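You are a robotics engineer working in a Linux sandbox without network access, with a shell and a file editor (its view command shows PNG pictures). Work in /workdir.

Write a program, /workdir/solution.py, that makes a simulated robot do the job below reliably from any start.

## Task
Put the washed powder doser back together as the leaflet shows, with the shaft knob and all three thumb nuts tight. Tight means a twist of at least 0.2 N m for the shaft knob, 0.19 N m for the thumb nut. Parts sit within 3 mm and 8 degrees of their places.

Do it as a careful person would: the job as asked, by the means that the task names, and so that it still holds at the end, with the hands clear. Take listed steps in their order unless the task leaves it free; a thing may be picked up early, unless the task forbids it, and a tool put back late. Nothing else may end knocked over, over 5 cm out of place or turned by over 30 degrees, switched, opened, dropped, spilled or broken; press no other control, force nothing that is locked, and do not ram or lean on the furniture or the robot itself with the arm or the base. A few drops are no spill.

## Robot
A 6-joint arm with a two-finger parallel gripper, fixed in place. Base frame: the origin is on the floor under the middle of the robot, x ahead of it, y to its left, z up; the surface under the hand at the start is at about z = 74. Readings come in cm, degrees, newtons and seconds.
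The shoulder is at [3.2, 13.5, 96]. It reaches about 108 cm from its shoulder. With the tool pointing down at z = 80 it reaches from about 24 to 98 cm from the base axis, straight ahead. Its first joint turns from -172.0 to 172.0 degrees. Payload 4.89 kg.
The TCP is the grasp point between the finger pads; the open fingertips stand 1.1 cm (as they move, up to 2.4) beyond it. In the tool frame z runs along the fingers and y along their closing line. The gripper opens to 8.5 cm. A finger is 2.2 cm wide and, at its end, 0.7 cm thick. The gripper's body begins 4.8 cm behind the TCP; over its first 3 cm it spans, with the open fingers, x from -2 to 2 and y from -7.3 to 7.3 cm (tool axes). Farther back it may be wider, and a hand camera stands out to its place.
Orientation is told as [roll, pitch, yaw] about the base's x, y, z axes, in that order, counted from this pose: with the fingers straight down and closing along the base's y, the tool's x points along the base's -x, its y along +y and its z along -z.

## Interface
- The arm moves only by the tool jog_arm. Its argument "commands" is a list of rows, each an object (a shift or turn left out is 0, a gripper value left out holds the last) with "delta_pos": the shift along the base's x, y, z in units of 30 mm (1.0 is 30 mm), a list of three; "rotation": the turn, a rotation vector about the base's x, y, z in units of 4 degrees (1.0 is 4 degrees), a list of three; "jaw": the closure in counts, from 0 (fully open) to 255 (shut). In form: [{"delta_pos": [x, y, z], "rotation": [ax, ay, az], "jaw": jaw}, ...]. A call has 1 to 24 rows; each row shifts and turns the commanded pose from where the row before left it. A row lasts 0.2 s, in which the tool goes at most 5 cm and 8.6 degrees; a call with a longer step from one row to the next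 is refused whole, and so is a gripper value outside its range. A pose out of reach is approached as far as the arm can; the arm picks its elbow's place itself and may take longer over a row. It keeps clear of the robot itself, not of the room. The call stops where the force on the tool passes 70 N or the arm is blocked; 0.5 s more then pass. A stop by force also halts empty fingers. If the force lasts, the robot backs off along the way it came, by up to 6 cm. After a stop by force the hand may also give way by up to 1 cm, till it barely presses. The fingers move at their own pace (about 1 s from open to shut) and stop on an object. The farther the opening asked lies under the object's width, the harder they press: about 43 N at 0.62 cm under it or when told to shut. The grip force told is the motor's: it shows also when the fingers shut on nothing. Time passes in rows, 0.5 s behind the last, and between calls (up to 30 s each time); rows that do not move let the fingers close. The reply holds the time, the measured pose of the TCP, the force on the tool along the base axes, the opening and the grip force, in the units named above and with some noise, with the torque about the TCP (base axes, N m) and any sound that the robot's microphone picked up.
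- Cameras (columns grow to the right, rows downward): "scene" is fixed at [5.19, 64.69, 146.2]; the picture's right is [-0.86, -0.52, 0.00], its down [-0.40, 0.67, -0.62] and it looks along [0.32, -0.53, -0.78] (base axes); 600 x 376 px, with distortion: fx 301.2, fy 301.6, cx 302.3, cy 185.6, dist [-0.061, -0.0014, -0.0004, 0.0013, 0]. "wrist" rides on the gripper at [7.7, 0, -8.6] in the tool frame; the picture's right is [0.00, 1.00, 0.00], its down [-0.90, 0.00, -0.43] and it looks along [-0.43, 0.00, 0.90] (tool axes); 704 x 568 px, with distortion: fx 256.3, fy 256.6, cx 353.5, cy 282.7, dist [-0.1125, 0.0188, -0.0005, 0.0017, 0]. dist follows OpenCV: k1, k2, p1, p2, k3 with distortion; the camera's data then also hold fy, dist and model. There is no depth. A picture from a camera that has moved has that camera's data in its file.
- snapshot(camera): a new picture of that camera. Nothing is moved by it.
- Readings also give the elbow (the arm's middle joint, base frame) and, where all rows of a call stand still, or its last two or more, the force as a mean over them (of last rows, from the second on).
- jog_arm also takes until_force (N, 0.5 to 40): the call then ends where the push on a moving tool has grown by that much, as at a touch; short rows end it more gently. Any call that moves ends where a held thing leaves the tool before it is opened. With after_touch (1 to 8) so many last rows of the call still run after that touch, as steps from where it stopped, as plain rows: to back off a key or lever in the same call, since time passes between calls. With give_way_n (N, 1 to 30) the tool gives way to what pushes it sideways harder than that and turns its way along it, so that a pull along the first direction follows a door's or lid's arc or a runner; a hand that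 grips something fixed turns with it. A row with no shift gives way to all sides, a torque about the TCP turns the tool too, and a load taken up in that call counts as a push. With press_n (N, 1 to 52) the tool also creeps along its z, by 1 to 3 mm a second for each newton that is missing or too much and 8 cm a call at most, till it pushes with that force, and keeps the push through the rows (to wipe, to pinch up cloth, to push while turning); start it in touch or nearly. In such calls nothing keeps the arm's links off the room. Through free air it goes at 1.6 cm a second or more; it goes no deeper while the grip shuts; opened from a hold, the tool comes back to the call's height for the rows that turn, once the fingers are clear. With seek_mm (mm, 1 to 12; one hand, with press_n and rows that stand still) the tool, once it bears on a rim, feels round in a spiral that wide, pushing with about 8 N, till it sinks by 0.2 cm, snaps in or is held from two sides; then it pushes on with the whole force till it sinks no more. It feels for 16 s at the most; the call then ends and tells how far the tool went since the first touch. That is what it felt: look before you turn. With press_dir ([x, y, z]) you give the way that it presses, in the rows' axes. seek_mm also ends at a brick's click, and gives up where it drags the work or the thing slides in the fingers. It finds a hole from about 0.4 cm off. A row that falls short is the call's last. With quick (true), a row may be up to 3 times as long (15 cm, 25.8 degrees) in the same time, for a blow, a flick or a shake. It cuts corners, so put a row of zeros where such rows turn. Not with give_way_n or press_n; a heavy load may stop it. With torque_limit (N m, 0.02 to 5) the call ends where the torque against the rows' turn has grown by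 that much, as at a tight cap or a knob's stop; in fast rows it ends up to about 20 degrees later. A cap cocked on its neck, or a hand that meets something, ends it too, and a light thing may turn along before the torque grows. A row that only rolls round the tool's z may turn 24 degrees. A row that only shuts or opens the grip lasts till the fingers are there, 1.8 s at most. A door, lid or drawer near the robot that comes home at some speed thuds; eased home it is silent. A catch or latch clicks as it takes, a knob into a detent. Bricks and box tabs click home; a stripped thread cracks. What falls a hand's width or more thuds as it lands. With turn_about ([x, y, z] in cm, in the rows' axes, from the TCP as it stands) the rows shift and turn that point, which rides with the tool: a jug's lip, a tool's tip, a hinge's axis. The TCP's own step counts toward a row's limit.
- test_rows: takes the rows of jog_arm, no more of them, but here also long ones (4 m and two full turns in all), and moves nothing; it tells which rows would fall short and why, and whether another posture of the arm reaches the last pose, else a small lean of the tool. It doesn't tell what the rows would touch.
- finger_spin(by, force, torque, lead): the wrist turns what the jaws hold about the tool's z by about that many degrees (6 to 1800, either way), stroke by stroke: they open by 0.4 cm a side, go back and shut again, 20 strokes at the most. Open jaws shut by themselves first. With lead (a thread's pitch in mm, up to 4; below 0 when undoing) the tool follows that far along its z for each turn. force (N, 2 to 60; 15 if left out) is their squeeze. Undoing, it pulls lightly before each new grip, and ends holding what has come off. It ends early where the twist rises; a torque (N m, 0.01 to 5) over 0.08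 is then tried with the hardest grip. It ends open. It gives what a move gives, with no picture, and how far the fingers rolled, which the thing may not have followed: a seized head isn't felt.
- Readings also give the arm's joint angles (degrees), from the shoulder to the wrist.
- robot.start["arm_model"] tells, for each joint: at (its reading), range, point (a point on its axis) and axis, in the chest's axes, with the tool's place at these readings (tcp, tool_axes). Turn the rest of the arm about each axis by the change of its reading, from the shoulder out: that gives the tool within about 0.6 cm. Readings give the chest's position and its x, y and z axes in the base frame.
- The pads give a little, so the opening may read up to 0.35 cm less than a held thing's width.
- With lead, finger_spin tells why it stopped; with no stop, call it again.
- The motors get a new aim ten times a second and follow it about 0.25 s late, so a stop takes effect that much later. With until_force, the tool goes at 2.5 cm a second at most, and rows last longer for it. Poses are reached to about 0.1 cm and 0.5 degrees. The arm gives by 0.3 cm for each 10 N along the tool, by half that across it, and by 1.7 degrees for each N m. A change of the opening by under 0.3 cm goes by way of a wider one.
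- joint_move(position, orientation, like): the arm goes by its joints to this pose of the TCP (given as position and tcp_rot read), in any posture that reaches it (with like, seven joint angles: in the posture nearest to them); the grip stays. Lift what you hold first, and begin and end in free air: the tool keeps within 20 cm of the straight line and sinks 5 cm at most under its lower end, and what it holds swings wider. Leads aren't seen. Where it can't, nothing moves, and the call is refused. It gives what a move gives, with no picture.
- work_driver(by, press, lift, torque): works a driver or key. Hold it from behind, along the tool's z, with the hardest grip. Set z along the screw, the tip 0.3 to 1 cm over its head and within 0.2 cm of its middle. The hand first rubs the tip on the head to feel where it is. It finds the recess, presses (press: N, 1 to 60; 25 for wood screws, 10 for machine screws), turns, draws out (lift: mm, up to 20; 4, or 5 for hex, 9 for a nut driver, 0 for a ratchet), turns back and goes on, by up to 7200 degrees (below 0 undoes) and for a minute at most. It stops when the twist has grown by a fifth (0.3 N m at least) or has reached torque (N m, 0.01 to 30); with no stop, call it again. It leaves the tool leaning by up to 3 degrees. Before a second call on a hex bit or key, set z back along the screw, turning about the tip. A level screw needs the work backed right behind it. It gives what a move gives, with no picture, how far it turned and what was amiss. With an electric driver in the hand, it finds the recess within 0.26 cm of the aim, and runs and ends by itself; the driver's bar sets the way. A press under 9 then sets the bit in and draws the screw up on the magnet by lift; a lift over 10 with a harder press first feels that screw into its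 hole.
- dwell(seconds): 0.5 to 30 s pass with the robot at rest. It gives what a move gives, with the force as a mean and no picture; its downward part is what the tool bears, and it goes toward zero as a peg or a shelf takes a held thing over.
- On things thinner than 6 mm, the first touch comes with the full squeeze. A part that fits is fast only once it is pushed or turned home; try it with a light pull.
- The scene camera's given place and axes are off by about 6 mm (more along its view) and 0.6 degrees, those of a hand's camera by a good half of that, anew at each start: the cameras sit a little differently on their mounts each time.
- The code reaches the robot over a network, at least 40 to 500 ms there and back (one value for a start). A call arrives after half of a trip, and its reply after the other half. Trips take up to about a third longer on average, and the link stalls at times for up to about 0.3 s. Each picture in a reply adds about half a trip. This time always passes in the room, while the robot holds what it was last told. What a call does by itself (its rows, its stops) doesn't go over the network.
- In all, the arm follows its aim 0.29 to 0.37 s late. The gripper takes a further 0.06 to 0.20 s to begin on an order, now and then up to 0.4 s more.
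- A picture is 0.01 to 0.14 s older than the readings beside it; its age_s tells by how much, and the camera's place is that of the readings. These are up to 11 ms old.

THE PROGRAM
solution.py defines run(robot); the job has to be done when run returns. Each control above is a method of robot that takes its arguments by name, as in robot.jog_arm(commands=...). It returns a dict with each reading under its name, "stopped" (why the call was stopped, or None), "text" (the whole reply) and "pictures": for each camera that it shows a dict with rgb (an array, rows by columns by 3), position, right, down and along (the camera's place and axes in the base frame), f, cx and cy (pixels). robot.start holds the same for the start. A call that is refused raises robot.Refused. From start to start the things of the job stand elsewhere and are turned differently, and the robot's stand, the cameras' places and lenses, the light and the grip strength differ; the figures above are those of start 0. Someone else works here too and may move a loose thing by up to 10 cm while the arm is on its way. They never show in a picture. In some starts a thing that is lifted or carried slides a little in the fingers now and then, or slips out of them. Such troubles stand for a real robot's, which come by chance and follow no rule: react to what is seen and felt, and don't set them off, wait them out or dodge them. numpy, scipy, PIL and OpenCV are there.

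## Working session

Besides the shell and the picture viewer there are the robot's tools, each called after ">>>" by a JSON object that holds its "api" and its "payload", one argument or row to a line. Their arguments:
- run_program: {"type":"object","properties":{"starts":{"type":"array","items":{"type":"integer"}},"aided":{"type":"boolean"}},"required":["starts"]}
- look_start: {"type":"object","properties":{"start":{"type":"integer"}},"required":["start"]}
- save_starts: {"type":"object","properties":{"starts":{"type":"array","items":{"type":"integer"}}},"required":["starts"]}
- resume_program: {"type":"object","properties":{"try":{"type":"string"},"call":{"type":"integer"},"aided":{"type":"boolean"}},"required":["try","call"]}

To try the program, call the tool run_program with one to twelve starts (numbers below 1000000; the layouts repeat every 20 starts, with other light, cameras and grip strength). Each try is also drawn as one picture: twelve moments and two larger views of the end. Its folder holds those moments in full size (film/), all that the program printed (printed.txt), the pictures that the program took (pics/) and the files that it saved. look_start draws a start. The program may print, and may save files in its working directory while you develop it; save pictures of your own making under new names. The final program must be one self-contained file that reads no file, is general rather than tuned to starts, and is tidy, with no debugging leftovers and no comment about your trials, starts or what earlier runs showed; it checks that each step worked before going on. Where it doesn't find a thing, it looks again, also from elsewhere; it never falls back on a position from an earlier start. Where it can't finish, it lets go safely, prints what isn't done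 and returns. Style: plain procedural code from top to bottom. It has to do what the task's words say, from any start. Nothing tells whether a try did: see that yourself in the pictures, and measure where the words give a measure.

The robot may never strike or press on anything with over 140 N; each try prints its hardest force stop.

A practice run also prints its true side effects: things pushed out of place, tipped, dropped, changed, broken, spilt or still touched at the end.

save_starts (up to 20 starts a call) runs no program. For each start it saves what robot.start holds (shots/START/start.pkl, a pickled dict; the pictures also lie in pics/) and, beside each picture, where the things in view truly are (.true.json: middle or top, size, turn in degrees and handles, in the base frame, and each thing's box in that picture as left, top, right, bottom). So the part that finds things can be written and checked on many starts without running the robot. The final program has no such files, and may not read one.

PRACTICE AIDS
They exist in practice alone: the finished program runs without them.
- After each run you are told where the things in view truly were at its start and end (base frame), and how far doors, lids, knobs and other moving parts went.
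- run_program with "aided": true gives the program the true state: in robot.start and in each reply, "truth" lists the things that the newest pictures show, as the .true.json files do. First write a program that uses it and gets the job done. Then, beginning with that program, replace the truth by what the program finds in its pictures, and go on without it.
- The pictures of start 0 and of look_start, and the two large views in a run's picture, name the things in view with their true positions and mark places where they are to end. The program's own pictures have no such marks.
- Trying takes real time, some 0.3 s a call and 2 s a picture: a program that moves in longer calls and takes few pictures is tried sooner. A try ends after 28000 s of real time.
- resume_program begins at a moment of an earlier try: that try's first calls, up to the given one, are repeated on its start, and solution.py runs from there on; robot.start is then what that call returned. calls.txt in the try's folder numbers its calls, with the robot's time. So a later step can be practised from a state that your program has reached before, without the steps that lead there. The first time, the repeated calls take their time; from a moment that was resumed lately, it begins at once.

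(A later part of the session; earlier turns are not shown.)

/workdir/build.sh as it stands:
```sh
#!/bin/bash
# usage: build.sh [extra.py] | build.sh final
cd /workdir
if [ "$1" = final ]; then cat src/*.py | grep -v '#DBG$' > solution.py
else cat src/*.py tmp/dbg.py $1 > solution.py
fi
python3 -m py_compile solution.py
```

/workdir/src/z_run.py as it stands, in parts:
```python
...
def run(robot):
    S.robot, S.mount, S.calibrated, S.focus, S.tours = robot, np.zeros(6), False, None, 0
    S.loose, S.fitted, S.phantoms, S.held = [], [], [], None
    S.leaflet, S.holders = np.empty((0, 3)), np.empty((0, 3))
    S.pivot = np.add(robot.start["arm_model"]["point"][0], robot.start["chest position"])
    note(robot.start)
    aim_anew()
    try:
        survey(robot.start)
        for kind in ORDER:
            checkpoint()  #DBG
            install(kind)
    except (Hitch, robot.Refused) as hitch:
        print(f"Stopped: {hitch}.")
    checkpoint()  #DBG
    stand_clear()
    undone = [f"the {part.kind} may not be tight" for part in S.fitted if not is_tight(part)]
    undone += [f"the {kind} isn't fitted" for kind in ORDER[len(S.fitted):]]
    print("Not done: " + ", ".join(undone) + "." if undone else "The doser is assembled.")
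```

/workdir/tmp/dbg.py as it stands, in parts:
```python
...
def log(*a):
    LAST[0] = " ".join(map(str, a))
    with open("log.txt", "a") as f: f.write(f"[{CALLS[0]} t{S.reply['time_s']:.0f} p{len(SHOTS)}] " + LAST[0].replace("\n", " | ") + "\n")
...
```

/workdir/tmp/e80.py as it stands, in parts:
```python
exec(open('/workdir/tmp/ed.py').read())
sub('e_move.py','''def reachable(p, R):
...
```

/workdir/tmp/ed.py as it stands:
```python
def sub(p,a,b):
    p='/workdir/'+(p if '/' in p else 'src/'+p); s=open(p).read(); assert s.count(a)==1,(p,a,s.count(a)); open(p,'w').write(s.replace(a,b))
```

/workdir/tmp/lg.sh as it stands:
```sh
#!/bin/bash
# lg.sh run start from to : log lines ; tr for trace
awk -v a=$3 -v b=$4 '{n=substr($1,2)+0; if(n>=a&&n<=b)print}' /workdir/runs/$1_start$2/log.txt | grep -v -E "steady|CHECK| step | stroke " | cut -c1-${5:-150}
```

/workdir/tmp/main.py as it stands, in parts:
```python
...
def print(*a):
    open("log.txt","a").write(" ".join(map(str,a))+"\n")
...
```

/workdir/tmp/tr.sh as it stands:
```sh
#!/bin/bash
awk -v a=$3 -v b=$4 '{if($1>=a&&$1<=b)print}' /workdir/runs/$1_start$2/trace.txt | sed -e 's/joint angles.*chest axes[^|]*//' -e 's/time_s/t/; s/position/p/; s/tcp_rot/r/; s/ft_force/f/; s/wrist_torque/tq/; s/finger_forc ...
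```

```bash
cd /workdir; bash tmp/tr.sh 027 102 751 812 | sed -e 's/| p: [^|]*//' | cut -c1-170
```

```text
751 jog_arm 22 {'torque_limit': 0.12} t: 1592.7 | r: [0.1, -0.1, 172.4] | f: [0.7, -0.2, -0.2] | tq: [0.02, 0.03, 0.03] | width: 2.39 | ff: 22.1 | | stopped in row 22: th
752 jog_arm 1 {} t: 1593.8 | r: [0.0, -0.1, 170.4] | f: [-0.5, 0.4, -0.3] | tq: [-0.01, -0.01, 0.28] | width: 2.39 | ff: 23.1 | 
753 dwell 0 {'seconds': 0.5} t: 1595.0 | r: [0.0, -0.1, 170.2] | f: [0.2, -0.5, -0.3] |  tq: [0.15, -0.08, 0.09] | width: 2.39 | ff: 22.4 | 
754 jog_arm 1 {} t: 1596.0 | r: [0.0, 0.0, 167.3] | f: [2.9, -0.9, -0.1] | tq: [0.05, -0.02, 0.23] | width: 2.45 | ff: 22.6 | 
755 dwell 0 {'seconds': 0.5} t: 1597.3 | r: [0.0, -0.1, 167.1] | f: [1.8, 0.7, 0.0] |  tq: [-0.06, -0.01, 0.14] | width: 2.45 | ff: 22.5 | 
756 jog_arm 1 {} t: 1598.3 | r: [0.0, -0.1, 164.2] | f: [-0.7, -0.4, 0.2] | tq: [-0.01, 0.03, 0.25] | width: 2.48 | ff: 22.4 | 
757 dwell 0 {'seconds': 0.5} t: 1599.6 | r: [0.0, -0.1, 164.0] | f: [-1.3, -1.5, -0.2] |  tq: [0.05, 0.01, 0.15] | width: 2.48 | ff: 22.4 | 
758 jog_arm 1 {} t: 1600.6 | r: [0.0, -0.1, 161.2] | f: [0.2, -0.1, -0.2] | tq: [0.05, -0.03, 0.18] | width: 2.48 | ff: 22.7 | 
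759 jog_arm 16 {} t: 1605.1 | r: [0.0, -0.1, 117.4] | f: [1.3, -0.2, 0.0] | tq: [0.03, 0.01, -0.02] | width: 3.48 | ff: 0.1 | 
760 jog_arm 3 {} t: 1607.2 | r: [0.0, 0.0, 116.8] | f: [0.5, -1.0, 0.7] |  tq: [-0.09, 0.1, 0.02] | width: 2.49 | ff: 22.9 | 
761 jog_arm 1 {} t: 1608.2 | r: [0.0, -0.1, 113.9] | f: [-0.5, 0.7, -0.3] | tq: [0.0, 0.01, 0.1] | width: 2.49 | ff: 23.1 | 
762 jog_arm 1 {} t: 1609.4 | r: [0.0, -0.1, 110.7] | f: [0.1, 0.4, 0.0] | tq: [-0.01, 0.03, 0.04] | width: 2.49 | ff: 22.5 | 
763 jog_arm 1 {} t: 1610.4 | r: [0.0, -0.1, 107.9] | f: [0.0, 0.1, -3.8] | tq: [0.01, -0.01, 0.07] | width: 2.44 | ff: 23.0 | 
764 jog_arm 1 {} t: 1611.5 | r: [0.0, -0.1, 104.6] | f: [-0.2, -0.7, -1.9] | tq: [0.02, -0.05, 0.0] | width: 2.41 | ff: 22.7 | 
765 jog_arm 1 {} t: 1612.7 | r: [0.2, -0.1, 102.0] | f: [-4.1, 0.6, -1.0] | tq: [0.02, 0.05, 0.07] | width: 2.41 | ff: 22.8 | 
766 jog_arm 1 {} t: 1613.7 | r: [0.2, 0.0, 99.1] | f: [-0.5, -2.7, -0.2] | tq: [0.02, -0.01, 0.19] | width: 2.41 | ff: 23.0 | 
767 jog_arm 1 {} t: 1614.8 | r: [0.3, 0.0, 96.4] | f: [-3.3, -0.8, 0.9] | tq: [0.04, 0.03, 0.25] | width: 2.41 | ff: 22.8 | 
768 dwell 0 {'seconds': 0.5} t: 1616.0 | r: [0.3, 0.1, 96.2] | f: [-4.7, -1.4, 0.1] |  tq: [0.01, 0.1, 0.15] | width: 2.41 | ff: 22.9 | 
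769 jog_arm 1 {} t: 1617.0 | r: [0.0, 0.1, 93.3] | f: [-2.4, -3.1, 0.6] | tq: [-0.05, 0.07, 0.21] | width: 2.46 | ff: 23.3 | 
770 dwell 0 {'seconds': 0.5} t: 1618.2 | r: [0.0, 0.1, 93.0] | f: [-3.0, -2.0, 0.6] |  tq: [-0.03, 0.04, 0.16] | width: 2.46 | ff: 23.0 | 
771 jog_arm 1 {} t: 1619.3 | r: [0.1, 0.2, 90.4] | f: [-3.5, -1.1, -1.0] | tq: [-0.03, 0.02, 0.2] | width: 2.49 | ff: 23.0 | 
772 jog_arm 1 {} t: 1620.3 | r: [0.3, 0.2, 87.4] | f: [-3.2, 0.4, 1.2] | tq: [0.0, 0.06, 0.21] | width: 2.49 | ff: 22.9 | 
773 dwell 0 {'seconds': 0.5} t: 1621.6 | r: [0.1, 0.1, 87.1] | f: [-3.1, -0.9, 0.0] |  tq: [-0.02, 0.14, 0.09] | width: 2.49 | ff: 23.2 | 
774 jog_arm 1 {} t: 1622.7 | r: [0.3, 0.1, 84.3] | f: [-2.6, -0.8, 0.3] | tq: [-0.01, 0.03, 0.18] | width: 2.49 | ff: 22.9 | 
775 jog_arm 1 {} t: 1623.7 | r: [0.2, -0.1, 80.9] | f: [-4.2, 1.2, -0.2] | tq: [0.03, 0.12, 0.12] | width: 2.49 | ff: 23.4 | 
776 jog_arm 1 {} t: 1624.8 | r: [0.3, -0.1, 78.2] | f: [-4.4, -0.4, 0.1] | tq: [-0.02, 0.07, 0.1] | width: 2.49 | ff: 23.6 | 
777 jog_arm 1 {} t: 1625.8 | r: [0.4, 0.0, 75.1] | f: [-3.8, -1.0, 0.7] | tq: [-0.03, -0.02, 0.09] | width: 2.49 | ff: 23.4 | 
778 jog_arm 1 {} t: 1626.9 | r: [0.1, 0.1, 72.0] | f: [-3.5, -1.2, -0.4] | tq: [-0.04, -0.05, -0.01] | width: 2.49 | ff: 22.9 | 
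779 jog_arm 1 {} t: 1627.9 | r: [0.3, 0.2, 68.7] | f: [-3.0, 0.1, 0.6] | tq: [-0.01, 0.11, 0.05] | width: 2.45 | ff: 22.5 | 
780 jog_arm 1 {} t: 1629.0 | r: [0.0, 0.0, 65.6] | f: [-2.8, -0.8, 0.1] | tq: [0.02, -0.02, 0.06] | width: 2.41 | ff: 23.0 | 
781 jog_arm 1 {} t: 1630.0 | r: [0.3, 0.0, 63.1] | f: [-4.5, 1.9, 0.0] | tq: [-0.02, 0.04, 0.15] | width: 2.37 | ff: 22.4 | 
782 jog_arm 1 {} t: 1631.1 | r: [0.4, 0.0, 60.5] | f: [-3.4, 0.5, 0.7] | tq: [-0.05, 0.0, 0.28] | width: 2.37 | ff: 22.8 | 
783 dwell 0 {'seconds': 0.5} t: 1632.3 | r: [0.4, 0.0, 60.3] | f: [-3.9, -0.4, 0.1] |  tq: [0.13, 0.18, 0.15] | width: 2.37 | ff: 22.5 | 
784 jog_arm 1 {} t: 1633.4 | r: [0.4, 0.1, 57.1] | f: [-6.0, 1.5, -1.0] | tq: [0.02, 0.11, 0.29] | width: 2.43 | ff: 23.1 | 
785 dwell 0 {'seconds': 0.5} t: 1634.6 | r: [0.4, 0.1, 56.9] | f: [-5.8, 1.6, 0.9] |  tq: [0.08, 0.15, 0.15] | width: 2.43 | ff: 23.2 | 
786 jog_arm 1 {} t: 1635.6 | r: [0.2, 0.2, 54.1] | f: [-2.7, -0.4, -0.2] | tq: [0.02, 0.06, 0.23] | width: 2.43 | ff: 22.7 | 
787 dwell 0 {'seconds': 0.5} t: 1636.9 | r: [0.2, 0.2, 53.9] | f: [-3.1, -0.4, 0.0] |  tq: [0.04, 0.09, 0.13] | width: 2.43 | ff: 22.6 | 
788 jog_arm 1 {} t: 1637.9 | r: [0.2, -0.1, 51.2] | f: [-4.7, 2.6, -0.3] | tq: [0.04, 0.12, 0.22] | width: 2.48 | ff: 22.5 | 
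789 jog_arm 1 {} t: 1639.0 | r: [0.2, 0.1, 48.0] | f: [-1.2, 1.1, -0.1] | tq: [0.05, 0.05, 0.16] | width: 2.48 | ff: 22.9 | 
790 jog_arm 1 {} t: 1640.0 | r: [0.3, 0.1, 45.0] | f: [-4.0, 2.6, 0.1] | tq: [0.0, 0.03, 0.1] | width: 2.48 | ff: 22.8 | 
791 jog_arm 1 {} t: 1641.1 | r: [0.4, 0.2, 41.9] | f: [-2.3, 3.3, -0.3] | tq: [0.03, 0.03, 0.11] | width: 2.48 | ff: 22.8 | 
792 jog_arm 1 {} t: 1642.2 | r: [0.1, 0.1, 38.9] | f: [-1.4, 2.4, 0.0] | tq: [0.02, 0.04, 0.06] | width: 2.48 | ff: 22.8 | 
793 jog_arm 1 {} t: 1643.2 | r: [0.3, 0.0, 35.9] | f: [-2.6, 1.9, 0.3] | tq: [0.04, 0.11, 0.08] | width: 2.48 | ff: 22.5 | 
794 jog_arm 1 {} t: 1644.3 | r: [0.2, 0.0, 33.0] | f: [-2.3, 2.5, 0.2] | tq: [0.05, 0.04, 0.06] | width: 2.42 | ff: 23.0 | 
795 jog_arm 1 {} t: 1645.3 | r: [0.4, 0.1, 29.7] | f: [-4.0, 2.8, 0.0] | tq: [0.06, 0.07, -0.04] | width: 2.42 | ff: 22.6 | 
796 jog_arm 1 {} t: 1646.4 | r: [0.1, 0.1, 27.1] | f: [-1.5, 2.8, -0.4] | tq: [0.04, 0.07, 0.04] | width: 2.39 | ff: 22.9 | 
797 jog_arm 1 {} t: 1647.4 | r: [0.3, -0.1, 24.4] | f: [-2.1, 3.2, 0.3] | tq: [0.04, 0.02, 0.24] | width: 2.39 | ff: 22.5 | 
798 dwell 0 {'seconds': 0.5} t: 1648.6 | r: [0.3, -0.1, 24.2] | f: [-1.9, 2.1, 0.9] |  tq: [0.03, 0.06, 0.19] | width: 2.39 | ff: 22.9 | 
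799 jog_arm 1 {} t: 1649.7 | r: [0.3, 0.1, 21.4] | f: [-5.0, 1.8, 0.4] | tq: [0.06, 0.09, 0.27] | width: 2.39 | ff: 23.0 | 
800 dwell 0 {'seconds': 0.5} t: 1650.9 | r: [0.3, 0.1, 21.2] | f: [-4.3, 2.9, 0.3] |  tq: [0.09, 0.09, 0.16] | width: 2.39 | ff: 23.2 | 
801 jog_arm 1 {} t: 1652.0 | r: [0.2, 0.3, 18.3] | f: [-2.1, 3.0, 1.3] | tq: [-0.07, 0.08, 0.19] | width: 2.42 | ff: 22.3 | 
802 jog_arm 1 {} t: 1653.0 | r: [0.2, 0.2, 15.3] | f: [-0.4, 0.1, 0.5] | tq: [-0.02, -0.01, 0.22] | width: 2.46 | ff: 23.4 | 
803 jog_arm 1 {} t: 1654.1 | r: [0.1, 0.2, 12.3] | f: [0.4, 0.2, 0.6] | tq: [0.04, -0.03, 0.21] | width: 2.46 | ff: 22.1 | 
804 jog_arm 1 {} t: 1655.2 | r: [0.1, 0.2, 9.1] | f: [-1.0, 0.2, -2.2] | tq: [-0.02, 0.0, 0.19] | width: 2.46 | ff: 22.7 | 
805 jog_arm 1 {} t: 1656.2 | r: [0.1, 0.2, 6.0] | f: [0.3, -0.6, -3.9] | tq: [0.01, 0.0, 0.15] | width: 2.46 | ff: 22.8 | 
806 jog_arm 1 {} t: 1657.3 | r: [0.1, 0.2, 3.1] | f: [-0.5, -0.4, -2.4] | tq: [-0.02, 0.0, 0.1] | width: 2.46 | ff: 23.4 | 
807 jog_arm 1 {} t: 1658.3 | r: [0.1, 0.1, -0.1] | f: [0.4, 0.5, -1.2] | tq: [0.0, -0.02, 0.07] | width: 2.46 | ff: 23.1 | 
808 jog_arm 1 {} t: 1659.5 | r: [0.1, 0.1, -3.1] | f: [-0.2, -0.3, 0.0] | tq: [0.03, -0.03, 0.03] | width: 2.45 | ff: 22.8 | 
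809 jog_arm 1 {} t: 1660.7 | r: [0.1, 0.1, -3.2] | f: [-0.3, -0.2, -0.8] |  tq: [0.0, 0.02, -0.01] | width: 3.49 | ff: 0.0 | 
810 jog_arm 7 {} t: 1663.0 | r: [0.1, 0.1, -3.2] | f: [0.7, 0.1, 0.7] |  tq: [0.03, 0.05, -0.03] | width: 3.49 | ff: 0.0 | 
811 jog_arm 10 {} t: 1666.8 | r: [0.2, 0.1, -60.1] | f: [0.3, 0.2, -0.9] |  tq: [0.0, -0.01, 0.02] | width: 3.49 | ff: 0.1 | 
812 jog_arm 1 {} t: 1668.4 | r: [0.2, 0.1, -60.0] | f: [-0.4, -0.1, 0.1] |  tq: [0.0, 0.02, -0.01] | width: 1.34 | ff: 0.1 | 
```

```bash
cd /workdir; bash tmp/lg.sh 027 102 185 400 170; bash tmp/tr.sh 027 102 264 272; grep -E "^270 " runs/027_start102/trace.txt | cut -c1-600
```

```text
[185 t431 p58] lowered True [ 0.05 -0.05  0.01] [ 1.  -0.6  1.1] [-0.04, 0.01, -0.03]
[188 t436 p59] stack [0.04 0.   4.6 ] -0.08 0.82
[188 t436 p59] seated [ 0.07 -0.01  0.01] [0. 0. 0.] 0.92
[188 t436 p59] plan sleeve 1.24
[188 t436 p59] take sleeve [84.9  6.5 74. ] tilt 0 grip [0.   0.   5.64] 3.2 lean 0
[191 t443 p60] remeasure sleeve [-0.07 -0.02  0.  ] [ 0.  0. -0.] 0.98
[193 t445 p61] remeasure sleeve [-0.    0.02  0.  ] [0. 0. 0.] 1.0
[195 t449 p61] down [ 0.07 -0.12 -0.01] [ 0.  -0.3 -0.1]
[197 t451 p61] shut 3.07 22.9 [ 0.07 -0.12  0.02] [-0.5 -0.2  0.3]
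[198 t451 p62] remeasure sleeve [ 0.01 -0.09  0.  ] [ 0.  0. -0.] 0.66
[198 t451 p62] grip [ 0.1  -0.02  0.02] [-0.3 -0.1  0. ]
[200 t457 p62] HITCH sleeve the move ended early (stopped in row 8: the held thing left the tool; the commanded pose is now the measured one) [83.6  3.5 92.1] 0.0
[207 t472 p65] gone sleeve [86.2 15.9 74. ]
[207 t472 p65] recognise sleeve [86.3 16.7 76.3] -> [86.3 16.6 76.3] tilt 1 0.82
[214 t498 p68] recognise sleeve [86.3 16.6 76.3] -> [86.3 16.6 76.2] tilt 1 0.88
[214 t498 p68] recognise sleeve [84.5  9.7 75.6] -> [84.6  9.8 75.6] tilt 87 0.9
[221 t525 p71] recognise sleeve [84.6  9.8 75.6] -> [84.5  9.8 75.6] tilt 88 0.9
[221 t525 p71] missed {}
[221 t525 p71] plan sleeve 1.24
[221 t525 p71] take sleeve [91.7  8.7 74. ] tilt 0 grip [0.   0.   5.64] 3.2 lean 0
[224 t538 p72] remeasure sleeve [-0.02  0.03  0.  ] [ 0.  0. -0.] 1.0
[226 t540 p73] remeasure sleeve [-0.01 -0.01  0.  ] [ 0.  0. -0.] 0.98
[228 t544 p73] down [-0.04  0.1   0.02] [0.3 0.2 0.3]
[230 t546 p73] shut 3.13 23.3 [-0.04  0.1   0.05] [0.6 0.3 0.7]
[231 t546 p74] remeasure sleeve [0.   0.09 0.  ] [ 0.  0. -0.] 0.59
[231 t546 p74] grip [ 0.01 -0.01  0.06] [-0.2  0.   0.2]
[235 t557 p75] in hand [-0.01  0.01 -0.04 -0.   -0.34  0.  ] 0.7 w 3.13
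[235 t557 p75] put sleeve 0 0.47 [ 70.22 -27.78  84.26]
[237 t562 p75] lowered True [0.04 0.05 0.01] [ 0.3 -0.3  0.4] [-0.04, -0.02, 0.05]
[240 t566 p76] stack [-0.    0.04  4.6 ] -0.18 0.82
[240 t566 p76] seated [0.02 0.05 0.02] [ 0.  0. -0.] 0.83
[240 t566 p76] plan sleeve 1.21
[240 t566 p76] take sleeve [86.4 16.6 74. ] tilt 0 grip [ 0.   -0.    5.64] 3.2 lean 0
[243 t573 p77] remeasure sleeve [-0.05 -0.    0.  ] [0. 0. 0.] 0.98
[245 t576 p78] remeasure sleeve [-0.02  0.01  0.  ] [ 0.  0. -0.] 1.0
[247 t579 p78] down [ 0.02  0.01 -0.03] [ 0.6 -0.1  0. ]
[249 t582 p78] shut 3.11 22.7 [ 0.02  0.01 -0.  ] [-0.1  0.   0. ]
[250 t582 p79] remeasure sleeve [-0.   -0.01  0.  ] [0. 0. 0.] 0.62
[250 t582 p79] grip [ 0.06 -0.05  0.02] [-0.1 -0.1  0.1]
[254 t593 p80] in hand [-0.03  0.01 -0.05 -0.    0.24  0.17] 0.76 w 3.11
[254 t593 p80] put sleeve 0 0.5 [ 68.93 -32.39  84.21]
[256 t597 p80] lowered True [ 0.02  0.02 -0.01] [-0.7  0.3 -0.8] [0.02, -0.01, -0.01]
[259 t602 p81] stack [0.01 0.03 4.6 ] 0.02 0.58
[259 t602 p81] seated [ 0.04  0.   -0.  ] [0. 0. 0.] 0.56
[259 t602 p81] plan sleeve -inf
[259 t602 p81] detour 1.04
[259 t602 p81] take sleeve [83.6  7.6 75.6] tilt 88 grip [-1.17  0.28  2.77] 3.2 lean 47
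[267 t621 p84] remeasure sleeve [0.01 0.05 0.1 ] [-3.3  1.7 -0.5] 0.76
[269 t623 p85] remeasure sleeve [ 0.04  0.08 -0.02] [-0.  -0.5  0.3] 0.84
[270 t625 p85] HITCH sleeve the move ended early (out of reach) [83.4 14.  80.5] 4.05
[278 t643 p88] missed {}
[278 t643 p88] plan sleeve -inf
[278 t643 p88] detour 1.01
[278 t643 p88] take sleeve [83.7  7.8 75.6] tilt 92 grip [-1.25  0.3   2.14] 3.2 lean 33
[286 t664 p91] remeasure sleeve [-0.03 -0.07 -0.  ] [-0.5 -0.8 -0.2] 0.71
[288 t666 p92] remeasure sleeve [0.01 0.02 0.  ] [ 0.8 -0.   0.1] 0.65
[290 t670 p92] down [-0.11  0.09  0.06] [ 0.9  0.3 -0.5]
[292 t673 p92] shut 3.21 23.1 [-0.11  0.08  0.06] [-0.5 -0.8  0. ]
[293 t673 p93] grip [-0.04  0.09  0.02] [-0.2  0.1 -0.3]
[296 t684 p93] laid sleeve [81.  -0.  78.6] tilt 180 [-0.03 -0.15 -0.04] 3.21
[305 t708 p96] recognise sleeve [81.  -0.  76.3] -> [81.  -0.1 76.2] tilt 179 0.87
[305 t708 p96] plan sleeve 1.01
[305 t708 p96] take sleeve [81.  -0.1 74. ] tilt 0 grip [ 0.04 -0.15  5.82] 3.2 lean 12
[307 t730 p97] remeasure sleeve [-0.07  0.02  0.  ] [0. 0. 0.] 0.92
[309 t732 p98] remeasure sleeve [-0.    0.01  0.  ] [ 0.  0. -0.] 0.88
[311 t736 p98] down [ 0.03 -0.07 -0.  ] [ 0.9 -0.1  0.4]
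[313 t738 p98] shut 3.15 22.6 [ 0.03 -0.07  0.01] [ 1.4 -0.1  0.4]
[314 t738 p99] remeasure sleeve [-0.01 -0.08  0.  ] [ 0.  0. -0.] 0.68
[314 t738 p99] grip [-0.05  0.06  0.01] [ 0.   0.1 -0.2]
[318 t750 p100] in hand [-0.03  0.02  0.01  0.    0.58 -0.59] 0.84 w 3.15
[318 t750 p100] put sleeve 0 0.35 [ 72.5  -35.69  84.43]
[320 t754 p100] lowered True [0.01 0.07 0.01] [ 0.  -0.5  0.5] [0.0, 0.07, 0.02]
[323 t758 p101] stack [0.02 0.02 4.6 ] -0.09 0.64
[323 t758 p101] seated [-0.07 -0.05 -0.17] [0. 0. 0.] 0.76
[323 t758 p101] prospect nut 1.2 -inf
[323 t758 p101] plan blue disc 1.16
[323 t758 p101] take blue disc [ 42.9 -33.1  74. ] tilt 0 grip [-0.   -0.    3.34] 3.2 lean 0
[326 t765 p102] remeasure blue disc [-0.02 -0.02  0.  ] [ 0.   0.  -0.1] 0.89
[328 t768 p103] remeasure blue disc [0.02 0.01 0.  ] [ 0.  0. -0.] 0.89
[330 t771 p103] down [ 0.09 -0.01 -0.03] [ 0.3 -0.1  1.1]
[332 t774 p103] shut 3.18 22.8 [ 0.11 -0.01  0.01] [ 0.1 -0.5 -0.8]
[333 t774 p104] remeasure blue disc [0.14 0.1  0.  ] [0.  0.  0.1] 0.86
[333 t774 p104] grip [-0.07 -0.05 -0.01] [-0.1  0.1  0.1]
[336 t782 p105] in hand [ 0.   -0.01 -0.   -0.   -0.47 -0.1 ] 0.89 w 3.18
[336 t782 p105] put blue disc 0 0.42 [ 73.64 -31.25  85.73]
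[338 t788 p105] lowered True [-0.03 -0.01 -0.  ] [-0.2  0.5  0. ] [-0.04, 0.02, -0.02]
[338 t788 p105] square -0.07
[341 t793 p106] seated [ 0.02 -0.01  0.13] [0.   0.   0.08] 0.79
[341 t793 p106] plan knob -inf
[341 t793 p106] detour 1.05
[341 t793 p106] take knob [105.7  -1.3  74. ] tilt 0 grip [-0.17  0.29  3.47] 3.4 lean 24
[344 t799 p107] remeasure knob [-0.02  0.01  0.  ] [0.  0.  1.1] 0.92
[346 t801 p108] remeasure knob [0.   0.01 0.  ] [ 0.   0.  -0.5] 0.67
[348 t805 p108] down [ 0.02 -0.03 -0.04] [ 0.   0.  -0.7]
[350 t808 p108] shut 3.32 23.2 [ 0.01 -0.05  0.1 ] [ 0.9 -0.3  0.8]
[351 t808 p109] remeasure knob [-0.05 -0.02  0.  ] [0.  0.  1.2] 0.31
[351 t808 p109] grip [-0.01 -0.07  0.08] [-0.  -0.1  0.1]
[354 t818 p109] laid knob [81. -0. 74.] tilt 0 [0.   0.05 0.  ] 3.32
[362 t839 p112] recognise knob [81.  -0.  75.1] -> [81.  -0.  75.1] tilt 1 0.86
[362 t839 p112] plan knob 1.24
[362 t839 p112] take knob [81. -0. 74.] tilt 0 grip [ 0.   -0.    3.22] 3.4 lean 0
[364 t849 p113] remeasure knob [ 0.02 -0.02  0.  ] [ 0.   0.  -0.5] 0.88
[366 t851 p114] remeasure knob [0. 0. 0.] [ 0.   0.  -0.1] 0.9
[368 t855 p114] down [ 0.09  0.04 -0.03] [ 0.4 -0.4  0. ]
[370 t858 p114] shut 3.34 22.9 [ 0.09  0.04 -0.02] [0.5 0.1 0.6]
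[371 t858 p115] remeasure knob [0.   0.03 0.  ] [0.  0.  0.3] 0.97
[371 t858 p115] grip [ 0.04 -0.11 -0.02] [ 0.1 -0.  -0.4]
[375 t868 p116] in hand [ 0.01  0.   -0.02  0.   -0.05  0.46] 0.91 w 3.34
[375 t868 p116] put knob 0 0.5 [ 73.54 -31.03  87.78]
[377 t872 p116] touch True [-0.01 -0.01  0.8 ]
[380 t882 p116] first turn None 300 [-4.5  0.5 -3.6] [0.0, 0.02, 0.03] 3.32
264 snapshot 0 {'camera': 'wrist'} taken
265 jog_arm 15 {} t: 619.1 | p: [81.34, 17.84, 86.41] | r: [0.3, 47.4, 66.4] | f: [-0.3, -0.2, 0.1] |  tq: [-0.01, 0.01, 0.02] | width: 3.77 | ff: 0.1 | 
266 jog_arm 1 {} t: 620.8 | p: [81.34, 17.84, 86.42] | r: [0.3, 47.4, 66.4] | f: [-0.2, 0.3, -0.7] |  tq: [0.01, -0.01, -0.01] | width: 4.06 | ff: 0.1 | 
267 snapshot 0 {'camera': 'wrist'} taken
268 jog_arm 4 {} t: 622.9 | p: [82.49, 14.14, 80.87] | r: [1.1, 50.9, 66.5] | f: [-0.3, -0.5, -0.3] |  tq: [0.03, 0.0, -0.01] | width: 4.05 | ff: 0.1 | 
269 snapshot 0 {'camera': 'wrist'} taken
270 jog_arm 3 {} t: 624.6 | p: [83.45, 13.96, 80.52] | r: [0.2, 50.8, 66.3] | f: [0.0, -0.1, -0.3] | tq: [0.0, -0.01, 0.01] | width: 4.05 | ff: 0.1 | 
271 jog_arm 4 {} t: 626.3 | p: [83.43, 13.97, 80.53] | r: [0.2, 50.8, 66.3] | f: [-0.7, -0.2, -0.2] |  tq: [0.0, 0.01, 0.01] | width: 4.08 | ff: 0.0 | 
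272 jog_arm 24 {} t: 632.0 | p: [84.33, 14.01, 96.43] | r: [-5.3, -6.7, -74.4] | f: [-0.4, -0.5, 0.2] | tq: [0.02, -0.03, -0.02] | width: 4.08 | ff: 0.1 | 
270 jog_arm 3 {} time_s: 624.6 | position: [83.45, 13.96, 80.52] | tcp_rot: [0.2, 50.8, 66.3] | ft_force: [0.0, -0.1, -0.3] | wrist_torque: [0.0, -0.01, 0.01] | width: 4.05 | finger_force: 0.1 | joint angles: [11.6, 83.9, 0.0, 4.4, 52.9, 129.0, -41.7] | elbow: [47.28, 9.54, 100.51] | out of reach, approached as far as the arm can: row 1 (row 1: joint 3 at its end (1 is at the shoulder); short by 3.0 cm and 0.0 degrees) | joints allow a turn about the tool's z of: [210.0, -130.0] | chest position: [0.0, -0.02, 95.98] | chest axes: [[1.0, 0.0, 0.0], [0.0, 1.0, 0.0], [0.0, 0.0, 1.0]]
```

```bash
cd /workdir; cat > tmp/e81.py <<'E'
exec(open('/workdir/tmp/ed.py').read())
sub('z_run.py','''    except (Hitch, robot.Refused) as hitch:
        print(f"Stopped: {hitch}.")
''','''    except Exception as fault:
        print(f"Stopped: {fault}.")
        log("EXC", traceback.format_exc())  #DBG
''')
E
python3 tmp/e81.py; ./build.sh
```

```text
(no output)
```

>>> {"api": "run_program", "payload": {
  "starts": [112,113,114,115,116,117,118,119]
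}}

```text
start 112: the program ran to its end; ended at 1072 s after 547 calls; force stops 0; side effects: none; picture: runs/028_start112/film.png
truly, at the start (base frame, cm): white dosing disc middle [50.7, 52.9, 75.3], turned -93.0 degrees; blue dosing disc middle [48.4, 3.7, 75.1], turned -86.0 degrees; dosing sleeve middle [66.9, 46.3, 76.3], turned 26.0 degrees; dosing sleeve middle [67.2, 67.9, 76.3], turned -120.0 degrees; dosing sleeve middle [57.5, 29.7, 76.3], turned -107.0 degrees; dosing sleeve middle [64.0, 60.4, 76.3], turned 15.0 degrees; dosing sleeve middle [54.7, 64.7, 76.3], turned 79.0 degrees; spacer ring middle [72.4, 50.3, 74.6], turned 97.0 degrees; powder wiper middle [75.9, 10.9, 75.1], turned -4.0 degrees; hopper bridge middle [48.6, 29.1, 74.5], turned -92.0 degrees; steel hopper middle [72.3, -5.4, 80.2], turned -107.0 degrees; lump screen middle [47.9, -10.8, 75.5], turned -75.0 degrees; hopper lid middle [54.9, -25.0, 75.5], turned -91.0 degrees; shaft knob middle [53.1, 75.8, 75.1], turned 22.0 degrees; thumb nut middle [65.3, 54.7, 74.8], turned -106.0 degrees; thumb nut middle [59.1, 36.2, 74.8], turned 14.0 degrees
truly, at the end (base frame, cm): white dosing disc middle [69.0, 30.0, 79.9], turned -151.0 degrees; blue dosing disc middle [69.0, 30.0, 83.5], turned -30.0 degrees; dosing sleeve middle [71.4, 34.2, 80.9], turned 71.0 degrees; dosing sleeve middle [66.5, 25.8, 80.9], turned -92.0 degrees; dosing sleeve middle [71.3, 25.8, 80.9], turned 25.0 degrees; dosing sleeve middle [66.6, 34.2, 80.9], turned -30.0 degrees; dosing sleeve middle [64.2, 30.0, 80.9], turned 48.0 degrees; powder wiper middle [65.0, 37.0, 84.5], turned -90.0 degrees; hopper bridge middle [73.8, 30.1, 85.7], turned 90.0 degrees; steel hopper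 middle [73.9, 30.0, 89.0], turned -76.0 degrees; hopper lid middle [73.7, 30.0, 95.5], turned -31.0 degrees; shaft knob middle [69.0, 30.0, 85.7], turned 113.0 degrees; thumb nut middle [73.8, 40.0, 87.0], turned 20.0 degrees; thumb nut middle [73.8, 20.0, 87.0], turned 155.0 degrees; thumb nut middle [65.0, 40.0, 86.5], turned -94.0 degrees; wiper rest middle [63.0, 9.0, 74.8], turned -90.0 degrees
The doser is assembled.

start 113: the program ran to its end; ended at 1296 s after 641 calls; force stops 0; side effects: none; picture: runs/028_start113/film.png
truly, at the start (base frame, cm): white dosing disc middle [60.5, 4.7, 75.3], turned -134.0 degrees; blue dosing disc middle [29.3, -27.1, 75.1], turned 136.0 degrees; dosing sleeve middle [82.3, -11.4, 76.3], turned -48.0 degrees; dosing sleeve middle [71.8, -15.2, 76.3], turned -48.0 degrees; dosing sleeve middle [82.3, 13.5, 76.3], turned 0.0 degrees; dosing sleeve middle [83.1, 0.5, 76.3], turned 82.0 degrees; dosing sleeve middle [69.1, -4.0, 76.3], turned -113.0 degrees; dosing sleeve middle [66.5, 15.2, 76.3], turned -67.0 degrees; spacer ring middle [87.4, 20.6, 74.6], turned -160.0 degrees; powder wiper middle [43.2, -32.8, 75.7], turned 41.0 degrees; hopper bridge middle [43.3, -10.3, 74.5], turned -111.0 degrees; steel hopper middle [38.8, -56.2, 80.2], turned -124.0 degrees; lump screen middle [48.6, -47.6, 75.5], turned 43.0 degrees; hopper lid middle [20.3, -48.2, 75.5], turned 137.0 degrees; shaft knob middle [89.6, -5.6, 75.1], turned 41.0 degrees; thumb nut middle [78.0, 16.4, 74.8], turned -132.0 degrees
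truly, at the end (base frame, cm): white dosing disc middle [59.4, -24.1, 79.9], turned -135.0 degrees; blue dosing disc middle [59.4, -24.1, 83.5], turned 165.0 degrees; dosing sleeve middle [60.7, -19.4, 80.9], turned -108.0 degrees; dosing sleeve middle [58.2, -28.8, 80.9], turned -151.0 degrees; dosing sleeve middle [56.1, -20.7, 80.9], turned 82.0 degrees; dosing sleeve middle [64.1, -22.8, 80.9], turned -68.0 degrees; dosing sleeve middle [54.8, -25.3, 80.9], turned -38.0 degrees; powder wiper middle [61.6, -16.4, 84.5], turned -133.0 degrees; hopper bridge middle [62.8, -27.4, 85.7], turned 45.0 degrees; steel hopper middle [62.8, -27.4, 89.0], turned -93.0 degrees; hopper lid middle [62.8, -27.4, 95.5], turned -163.0 degrees; shaft knob middle [59.4, -24.0, 85.7], turned 129.0 degrees; thumb nut middle [69.9, -20.4, 87.0], turned -22.0 degrees; thumb nut middle [55.7, -34.5, 87.0], turned -50.0 degrees; thumb nut middle [63.6, -14.1, 86.5], turned -135.0 degrees; wiper rest middle [40.3, -36.4, 74.8], turned -125.0 degrees
The doser is assembled.

start 114: the program ran to its end; ended at 1064 s after 566 calls; force stops 0; side effects: none; picture: runs/028_start114/film.png
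truly, at the start (base frame, cm): white dosing disc middle [51.4, -24.7, 75.3], turned -42.0 degrees; blue dosing disc middle [34.7, -35.5, 75.1], turned -166.0 degrees; dosing sleeve middle [67.4, -18.7, 76.3], turned -159.0 degrees; dosing sleeve middle [72.7, -8.8, 76.3], turned 122.0 degrees; dosing sleeve middle [59.2, -11.5, 76.3], turned -19.0 degrees; dosing sleeve middle [85.0, 3.6, 76.3], turned -108.0 degrees; dosing sleeve middle [73.0, -29.0, 76.3], turned -41.0 degrees; dosing sleeve middle [54.7, -6.2, 76.3], turned -76.0 degrees; spacer ring middle [75.6, 11.2, 74.6], turned -70.0 degrees; powder wiper middle [25.3, -73.2, 75.1], turned 130.0 degrees; hopper bridge middle [61.6, -59.6, 74.5], turned 167.0 degrees; steel hopper middle [36.9, -63.7, 80.2], turned -126.0 degrees; lump screen middle [14.3, -61.7, 75.5], turned 153.0 degrees; hopper lid middle [23.0, -50.1, 75.5], turned -25.0 degrees; shaft knob middle [66.5, -4.2, 75.1], turned -44.0 degrees; thumb nut middle [78.9, -4.4, 74.8], turned -31.0 degrees
truly, at the end (base frame, cm): white dosing disc middle [59.4, -38.2, 79.9], turned -76.0 degrees; blue dosing disc middle [59.4, -38.2, 83.5], turned -135.0 degrees; dosing sleeve middle [64.1, -37.0, 80.9], turned 110.0 degrees; dosing sleeve middle [56.1, -34.8, 80.9], turned 120.0 degrees; dosing sleeve middle [60.7, -33.6, 80.9], turned -50.0 degrees; dosing sleeve middle [58.1, -42.8, 80.9], turned -167.0 degrees; dosing sleeve middle [54.7, -39.4, 80.9], turned -166.0 degrees; powder wiper middle [61.4, -30.4, 84.5], turned -137.0 degrees; hopper bridge middle [62.8, -41.5, 85.7], turned 45.0 degrees; steel hopper middle [62.8, -41.6, 89.0], turned -95.0 degrees; hopper lid middle [62.7, -41.6, 95.5], turned 19.0 degrees; shaft knob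 middle [59.4, -38.2, 85.7], turned 53.0 degrees; thumb nut middle [63.6, -28.3, 86.5], turned -20.0 degrees; thumb nut middle [55.7, -48.6, 87.0], turned 6.0 degrees; thumb nut middle [69.9, -34.5, 87.0], turned 4.0 degrees; leaflet middle [92.4, -35.9, 87.3], turned -140.0 degrees
The doser is assembled.

start 115: the program ran to its end; ended at 1145 s after 594 calls; force stops 0; side effects: none; picture: runs/028_start115/film.png
truly, at the start (base frame, cm): white dosing disc middle [59.5, -1.3, 75.3], turned -133.0 degrees; blue dosing disc middle [24.3, -37.9, 75.1], turned -16.0 degrees; dosing sleeve middle [77.7, -22.4, 76.3], turned -150.0 degrees; dosing sleeve middle [69.8, 8.9, 76.3], turned -137.0 degrees; dosing sleeve middle [69.2, -23.7, 76.3], turned -55.0 degrees; dosing sleeve middle [89.6, -5.8, 76.3], turned 22.0 degrees; dosing sleeve middle [67.3, -45.1, 76.3], turned 43.0 degrees; dosing sleeve middle [64.7, -20.7, 76.3], turned 55.0 degrees; spacer ring middle [78.3, -5.4, 74.6], turned 149.0 degrees; powder wiper middle [38.5, -47.6, 75.7], turned -135.0 degrees; hopper bridge middle [45.5, -22.4, 74.5], turned 10.0 degrees; steel hopper middle [48.7, -50.7, 79.6], turned -56.0 degrees; lump screen middle [21.0, -73.9, 75.5], turned -52.0 degrees; hopper lid middle [8.7, -50.4, 75.5], turned 21.0 degrees; shaft knob middle [91.1, 8.1, 75.1], turned -38.0 degrees; thumb nut middle [63.3, 12.0, 74.8], turned -147.0 degrees
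truly, at the end (base frame, cm): white dosing disc middle [55.8, -34.7, 79.9], turned 164.0 degrees; blue dosing disc middle [55.8, -34.7, 83.5], turned -15.0 degrees; dosing sleeve middle [57.2, -30.1, 80.9], turned 179.0 degrees; dosing sleeve middle [51.2, -35.9, 80.9], turned 103.0 degrees; dosing sleeve middle [60.5, -33.5, 80.9], turned 35.0 degrees; dosing sleeve middle [52.5, -31.2, 80.9], turned 21.0 degrees; dosing sleeve middle [54.5, -39.3, 80.9], turned 104.0 degrees; powder wiper middle [58.0, -26.9, 84.5], turned -135.0 degrees; hopper bridge middle [59.3, -38.0, 85.7], turned -135.0 degrees; steel hopper middle [59.3, -38.0, 89.0], turned -39.0 degrees; hopper lid middle [59.2, -38.0, 95.5], turned 81.0 degrees; shaft knob middle [55.9, -34.6, 85.7], turned 60.0 degrees; thumb nut middle [60.1, -24.7, 86.5], turned -79.0 degrees; thumb nut middle [52.2, -45.1, 87.0], turned -27.0 degrees; thumb nut middle [66.3, -31.0, 87.0], turned -107.0 degrees; wiper rest middle [38.5, -47.6, 74.8], turned -135.0 degrees
sleeve: it slipped out of the fingers
The doser is assembled.

start 116: the program ran to its end; ended at 1130 s after 636 calls; force stops 0; side effects: none; picture: runs/028_start116/film.png
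truly, at the start (base frame, cm): white dosing disc middle [63.3, 3.1, 75.3], turned -21.0 degrees; blue dosing disc middle [34.4, -30.7, 75.1], turned -146.0 degrees; dosing sleeve middle [43.6, -6.7, 76.3], turned 46.0 degrees; dosing sleeve middle [84.0, 8.1, 76.3], turned 31.0 degrees; dosing sleeve middle [75.0, 20.5, 76.3], turned -172.0 degrees; dosing sleeve middle [71.7, -12.0, 76.3], turned 27.0 degrees; dosing sleeve middle [86.9, -7.1, 76.3], turned 156.0 degrees; dosing sleeve middle [80.4, 0.1, 76.3], turned -180.0 degrees; spacer ring middle [88.5, 4.1, 74.6], turned 46.0 degrees; powder wiper middle [39.0, -14.2, 75.1], turned 13.0 degrees; hopper bridge middle [49.5, -15.3, 74.5], turned -136.0 degrees; steel hopper middle [59.6, -50.3, 79.6], turned -94.0 degrees; lump screen middle [27.8, -62.5, 75.5], turned -8.0 degrees; hopper lid middle [15.8, -39.2, 75.5], turned -134.0 degrees; shaft knob middle [77.2, 10.1, 75.1], turned 12.0 degrees; thumb nut middle [77.9, -11.3, 74.8], turned 50.0 degrees
truly, at the end (base frame, cm): white dosing disc middle [63.0, -27.6, 79.9], turned -75.0 degrees; blue dosing disc middle [62.9, -27.6, 83.5], turned -75.0 degrees; dosing sleeve middle [67.6, -26.3, 80.9], turned 121.0 degrees; dosing sleeve middle [58.3, -28.8, 80.9], turned -89.0 degrees; dosing sleeve middle [61.7, -32.2, 80.9], turned 128.0 degrees; dosing sleeve middle [64.2, -23.0, 80.9], turned 110.0 degrees; dosing sleeve middle [59.6, -24.2, 80.9], turned 166.0 degrees; powder wiper middle [65.0, -19.8, 84.5], turned -136.0 degrees; hopper bridge middle [66.3, -30.9, 85.7], turned 45.0 degrees; steel hopper middle [66.4, -30.9, 89.0], turned -78.0 degrees; hopper lid middle [66.4, -31.0, 95.5], turned -89.0 degrees; shaft knob middle [62.9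, -27.6, 85.7], turned 131.0 degrees; thumb nut middle [67.2, -17.7, 86.5], turned 162.0 degrees; thumb nut middle [59.2, -38.1, 87.0], turned 87.0 degrees; thumb nut middle [73.4, -23.9, 87.0], turned -113.0 degrees; leaflet middle [96.5, -28.1, 87.3], turned -138.0 degrees
The doser is assembled.

start 117: the program ran to its end; ended at 1366 s after 637 calls; force stops 0; side effects: none; picture: runs/028_start117/film.png
truly, at the start (base frame, cm): white dosing disc middle [67.7, 2.7, 75.3], turned -133.0 degrees; blue dosing disc middle [31.8, -30.4, 75.1], turned 27.0 degrees; dosing sleeve middle [86.1, -13.0, 76.3], turned -17.0 degrees; dosing sleeve middle [39.5, -19.8, 76.3], turned 46.0 degrees; dosing sleeve middle [96.4, 5.3, 76.3], turned -132.0 degrees; dosing sleeve middle [79.6, -21.3, 76.3], turned 119.0 degrees; dosing sleeve middle [89.4, 1.8, 76.3], turned -66.0 degrees; dosing sleeve middle [96.8, -9.9, 76.3], turned -90.0 degrees; spacer ring middle [78.9, 13.5, 74.6], turned -7.0 degrees; powder wiper middle [56.8, -45.2, 75.1], turned -171.0 degrees; hopper bridge middle [53.6, -16.8, 74.5], turned -140.0 degrees; steel hopper middle [43.1, -56.0, 80.2], turned -130.0 degrees; lump screen middle [28.1, -61.4, 75.5], turned 8.0 degrees; hopper lid middle [17.6, -42.4, 75.5], turned -45.0 degrees; shaft knob middle [80.2, 6.3, 75.1], turned 20.0 degrees; thumb nut middle [55.3, 5.9, 74.8], turned 99.0 degrees
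truly, at the end (base frame, cm): white dosing disc middle [62.9, -27.6, 79.9], turned -138.0 degrees; blue dosing disc middle [62.9, -27.6, 83.5], turned 43.0 degrees; dosing sleeve middle [58.2, -28.6, 80.9], turned -76.0 degrees; dosing sleeve middle [67.6, -26.5, 80.9], turned 125.0 degrees; dosing sleeve middle [59.6, -24.1, 80.9], turned -151.0 degrees; dosing sleeve middle [64.4, -23.0, 80.9], turned -113.0 degrees; dosing sleeve middle [61.5, -32.2, 80.9], turned 56.0 degrees; powder wiper middle [65.1, -19.9, 84.5], turned -134.0 degrees; hopper bridge middle [66.3, -31.0, 85.7], turned 45.0 degrees; steel hopper middle [66.3, -31.1, 89.0], turned -101.0 degrees; hopper lid middle [66.3, -31.1, 95.5], turned 0.0 degrees; shaft knob middle [62.9, -27.6, 85.7], turned 132.0 degrees; thumb nut middle [73.4, -23.9, 87.0], turned -137.0 degrees; thumb nut middle [59.2, -38.1, 87.0], turned 149.0 degrees; thumb nut middle [67.2, -17.7, 86.5], turned 164.0 degrees; leaflet middle [98.2, -29.0, 87.3], turned -136.0 degrees
ring: it isn't where it was
sleeve: the move ended early (stopped in row 16: the held thing left the tool; the commanded pose is now the measured one)
sleeve: the move ended early (stopped in row 15: the held thing left the tool; the commanded pose is now the measured one)
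The doser is assembled.

start 118: the program ran to its end; ended at 1530 s after 897 calls; force stops 0; side effects: none; picture: runs/028_start118/film.png
truly, at the start (base frame, cm): white dosing disc middle [62.0, -32.8, 75.3], turned -129.0 degrees; blue dosing disc middle [28.7, -70.0, 75.1], turned -136.0 degrees; dosing sleeve middle [37.4, -51.5, 76.3], turned 77.0 degrees; dosing sleeve middle [74.6, -42.9, 76.3], turned 137.0 degrees; dosing sleeve middle [70.5, -52.3, 76.3], turned 167.0 degrees; dosing sleeve middle [83.2, -49.2, 76.3], turned -142.0 degrees; dosing sleeve middle [80.0, -34.6, 76.3], turned 109.0 degrees; dosing sleeve middle [63.1, -50.3, 76.3], turned -20.0 degrees; spacer ring middle [72.0, -59.0, 74.6], turned 139.0 degrees; powder wiper middle [48.5, -79.6, 75.6], turned 12.0 degrees; hopper bridge middle [47.7, -57.0, 74.5], turned 27.0 degrees; steel hopper middle [46.0, -92.2, 80.2], turned -140.0 degrees; lump screen middle [17.8, -94.6, 75.5], turned -55.0 degrees; hopper lid middle [11.6, -83.1, 75.5], turned -158.0 degrees; shaft knob middle [67.7, -20.5, 75.1], turned 89.0 degrees; thumb nut middle [77.7, -26.2, 74.8], turned -103.0 degrees
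truly, at the end (base frame, cm): white dosing disc middle [59.4, -66.5, 79.9], turned -135.0 degrees; blue dosing disc middle [59.4, -66.5, 83.5], turned -135.0 degrees; dosing sleeve middle [60.7, -61.9, 80.9], turned 92.0 degrees; dosing sleeve middle [56.0, -63.1, 80.9], turned 170.0 degrees; dosing sleeve middle [64.1, -65.3, 80.9], turned 76.0 degrees; dosing sleeve middle [54.8, -67.7, 80.9], turned 120.0 degrees; dosing sleeve middle [58.2, -71.1, 80.9], turned -13.0 degrees; powder wiper middle [61.5, -58.7, 84.5], turned -135.0 degrees; hopper bridge middle [62.8, -69.9, 85.7], turned -135.0 degrees; hopper lid middle [62.8, -69.9, 95.5], turned 112.0 degrees; shaft knob middle [59.4, -66.5, 85.7], turned 176.0 degrees; thumb nut middle [69.9, -62.8, 87.0], turned 11.0 degrees; thumb nut middle [63.6, -56.6, 86.5], turned -139.0 degrees; thumb nut middle [55.7, -76.9, 87.0], turned 46.0 degrees; wiper rest middle [45.8, -78.3, 74.8], turned -126.0 degrees
bridge: the move ended early (stopped in row 11: the held thing left the tool; the commanded pose is now the measured one)
hopper: the move ended early (stopped in row 7: the held thing left the tool; the commanded pose is now the measured one)
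The doser is assembled.

start 119: the program ran to its end; ended at 1028 s after 501 calls; force stops 0; side effects: none; picture: runs/028_start119/film.png
truly, at the start (base frame, cm): white dosing disc middle [54.4, -8.5, 75.3], turned -135.0 degrees; blue dosing disc middle [23.3, -40.5, 75.1], turned 48.0 degrees; dosing sleeve middle [70.8, 5.6, 76.3], turned -65.0 degrees; dosing sleeve middle [65.3, -47.5, 76.3], turned -119.0 degrees; dosing sleeve middle [78.3, -20.9, 76.3], turned 109.0 degrees; dosing sleeve middle [74.4, -9.8, 76.3], turned 118.0 degrees; dosing sleeve middle [64.8, -22.6, 76.3], turned 105.0 degrees; dosing sleeve middle [72.5, -3.3, 76.3], turned 44.0 degrees; spacer ring middle [78.7, -6.1, 74.6], turned -142.0 degrees; powder wiper middle [14.9, -51.2, 75.1], turned -32.0 degrees; hopper bridge middle [39.5, -24.0, 74.5], turned -145.0 degrees; steel hopper middle [55.2, -55.5, 79.6], turned 105.0 degrees; lump screen middle [23.8, -73.5, 75.5], turned 151.0 degrees; hopper lid middle [4.0, -54.8, 75.5], turned 162.0 degrees; shaft knob middle [65.1, 12.7, 75.1], turned -62.0 degrees; thumb nut middle [31.0, -22.1, 74.8], turned -129.0 degrees
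truly, at the end (base frame, cm): white dosing disc middle [52.3, -38.2, 79.9], turned -134.0 degrees; blue dosing disc middle [52.3, -38.2, 83.5], turned 105.0 degrees; dosing sleeve middle [51.2, -42.8, 80.9], turned -121.0 degrees; dosing sleeve middle [53.5, -33.6, 80.9], turned 64.0 degrees; dosing sleeve middle [48.9, -34.9, 80.9], turned 120.0 degrees; dosing sleeve middle [57.0, -36.9, 80.9], turned 16.0 degrees; dosing sleeve middle [47.7, -39.6, 80.9], turned -60.0 degrees; powder wiper middle [54.4, -30.4, 84.5], turned -135.0 degrees; hopper bridge middle [55.7, -41.6, 85.7], turned 45.0 degrees; hopper lid middle [55.7, -41.6, 95.5], turned -168.0 degrees; shaft knob middle [52.3, -38.2, 85.7], turned -5.0 degrees; thumb nut middle [56.6, -28.3, 86.5], turned 42.0 degrees; thumb nut middle [62.8, -34.5, 87.0], turned 170.0 degrees; thumb nut middle [48.6, -48.6, 87.0], turned -133.0 degrees; wiper rest middle [33.2, -48.8, 74.8], turned -135.0 degrees
nut: it isn't where it was
The doser is assembled.
```

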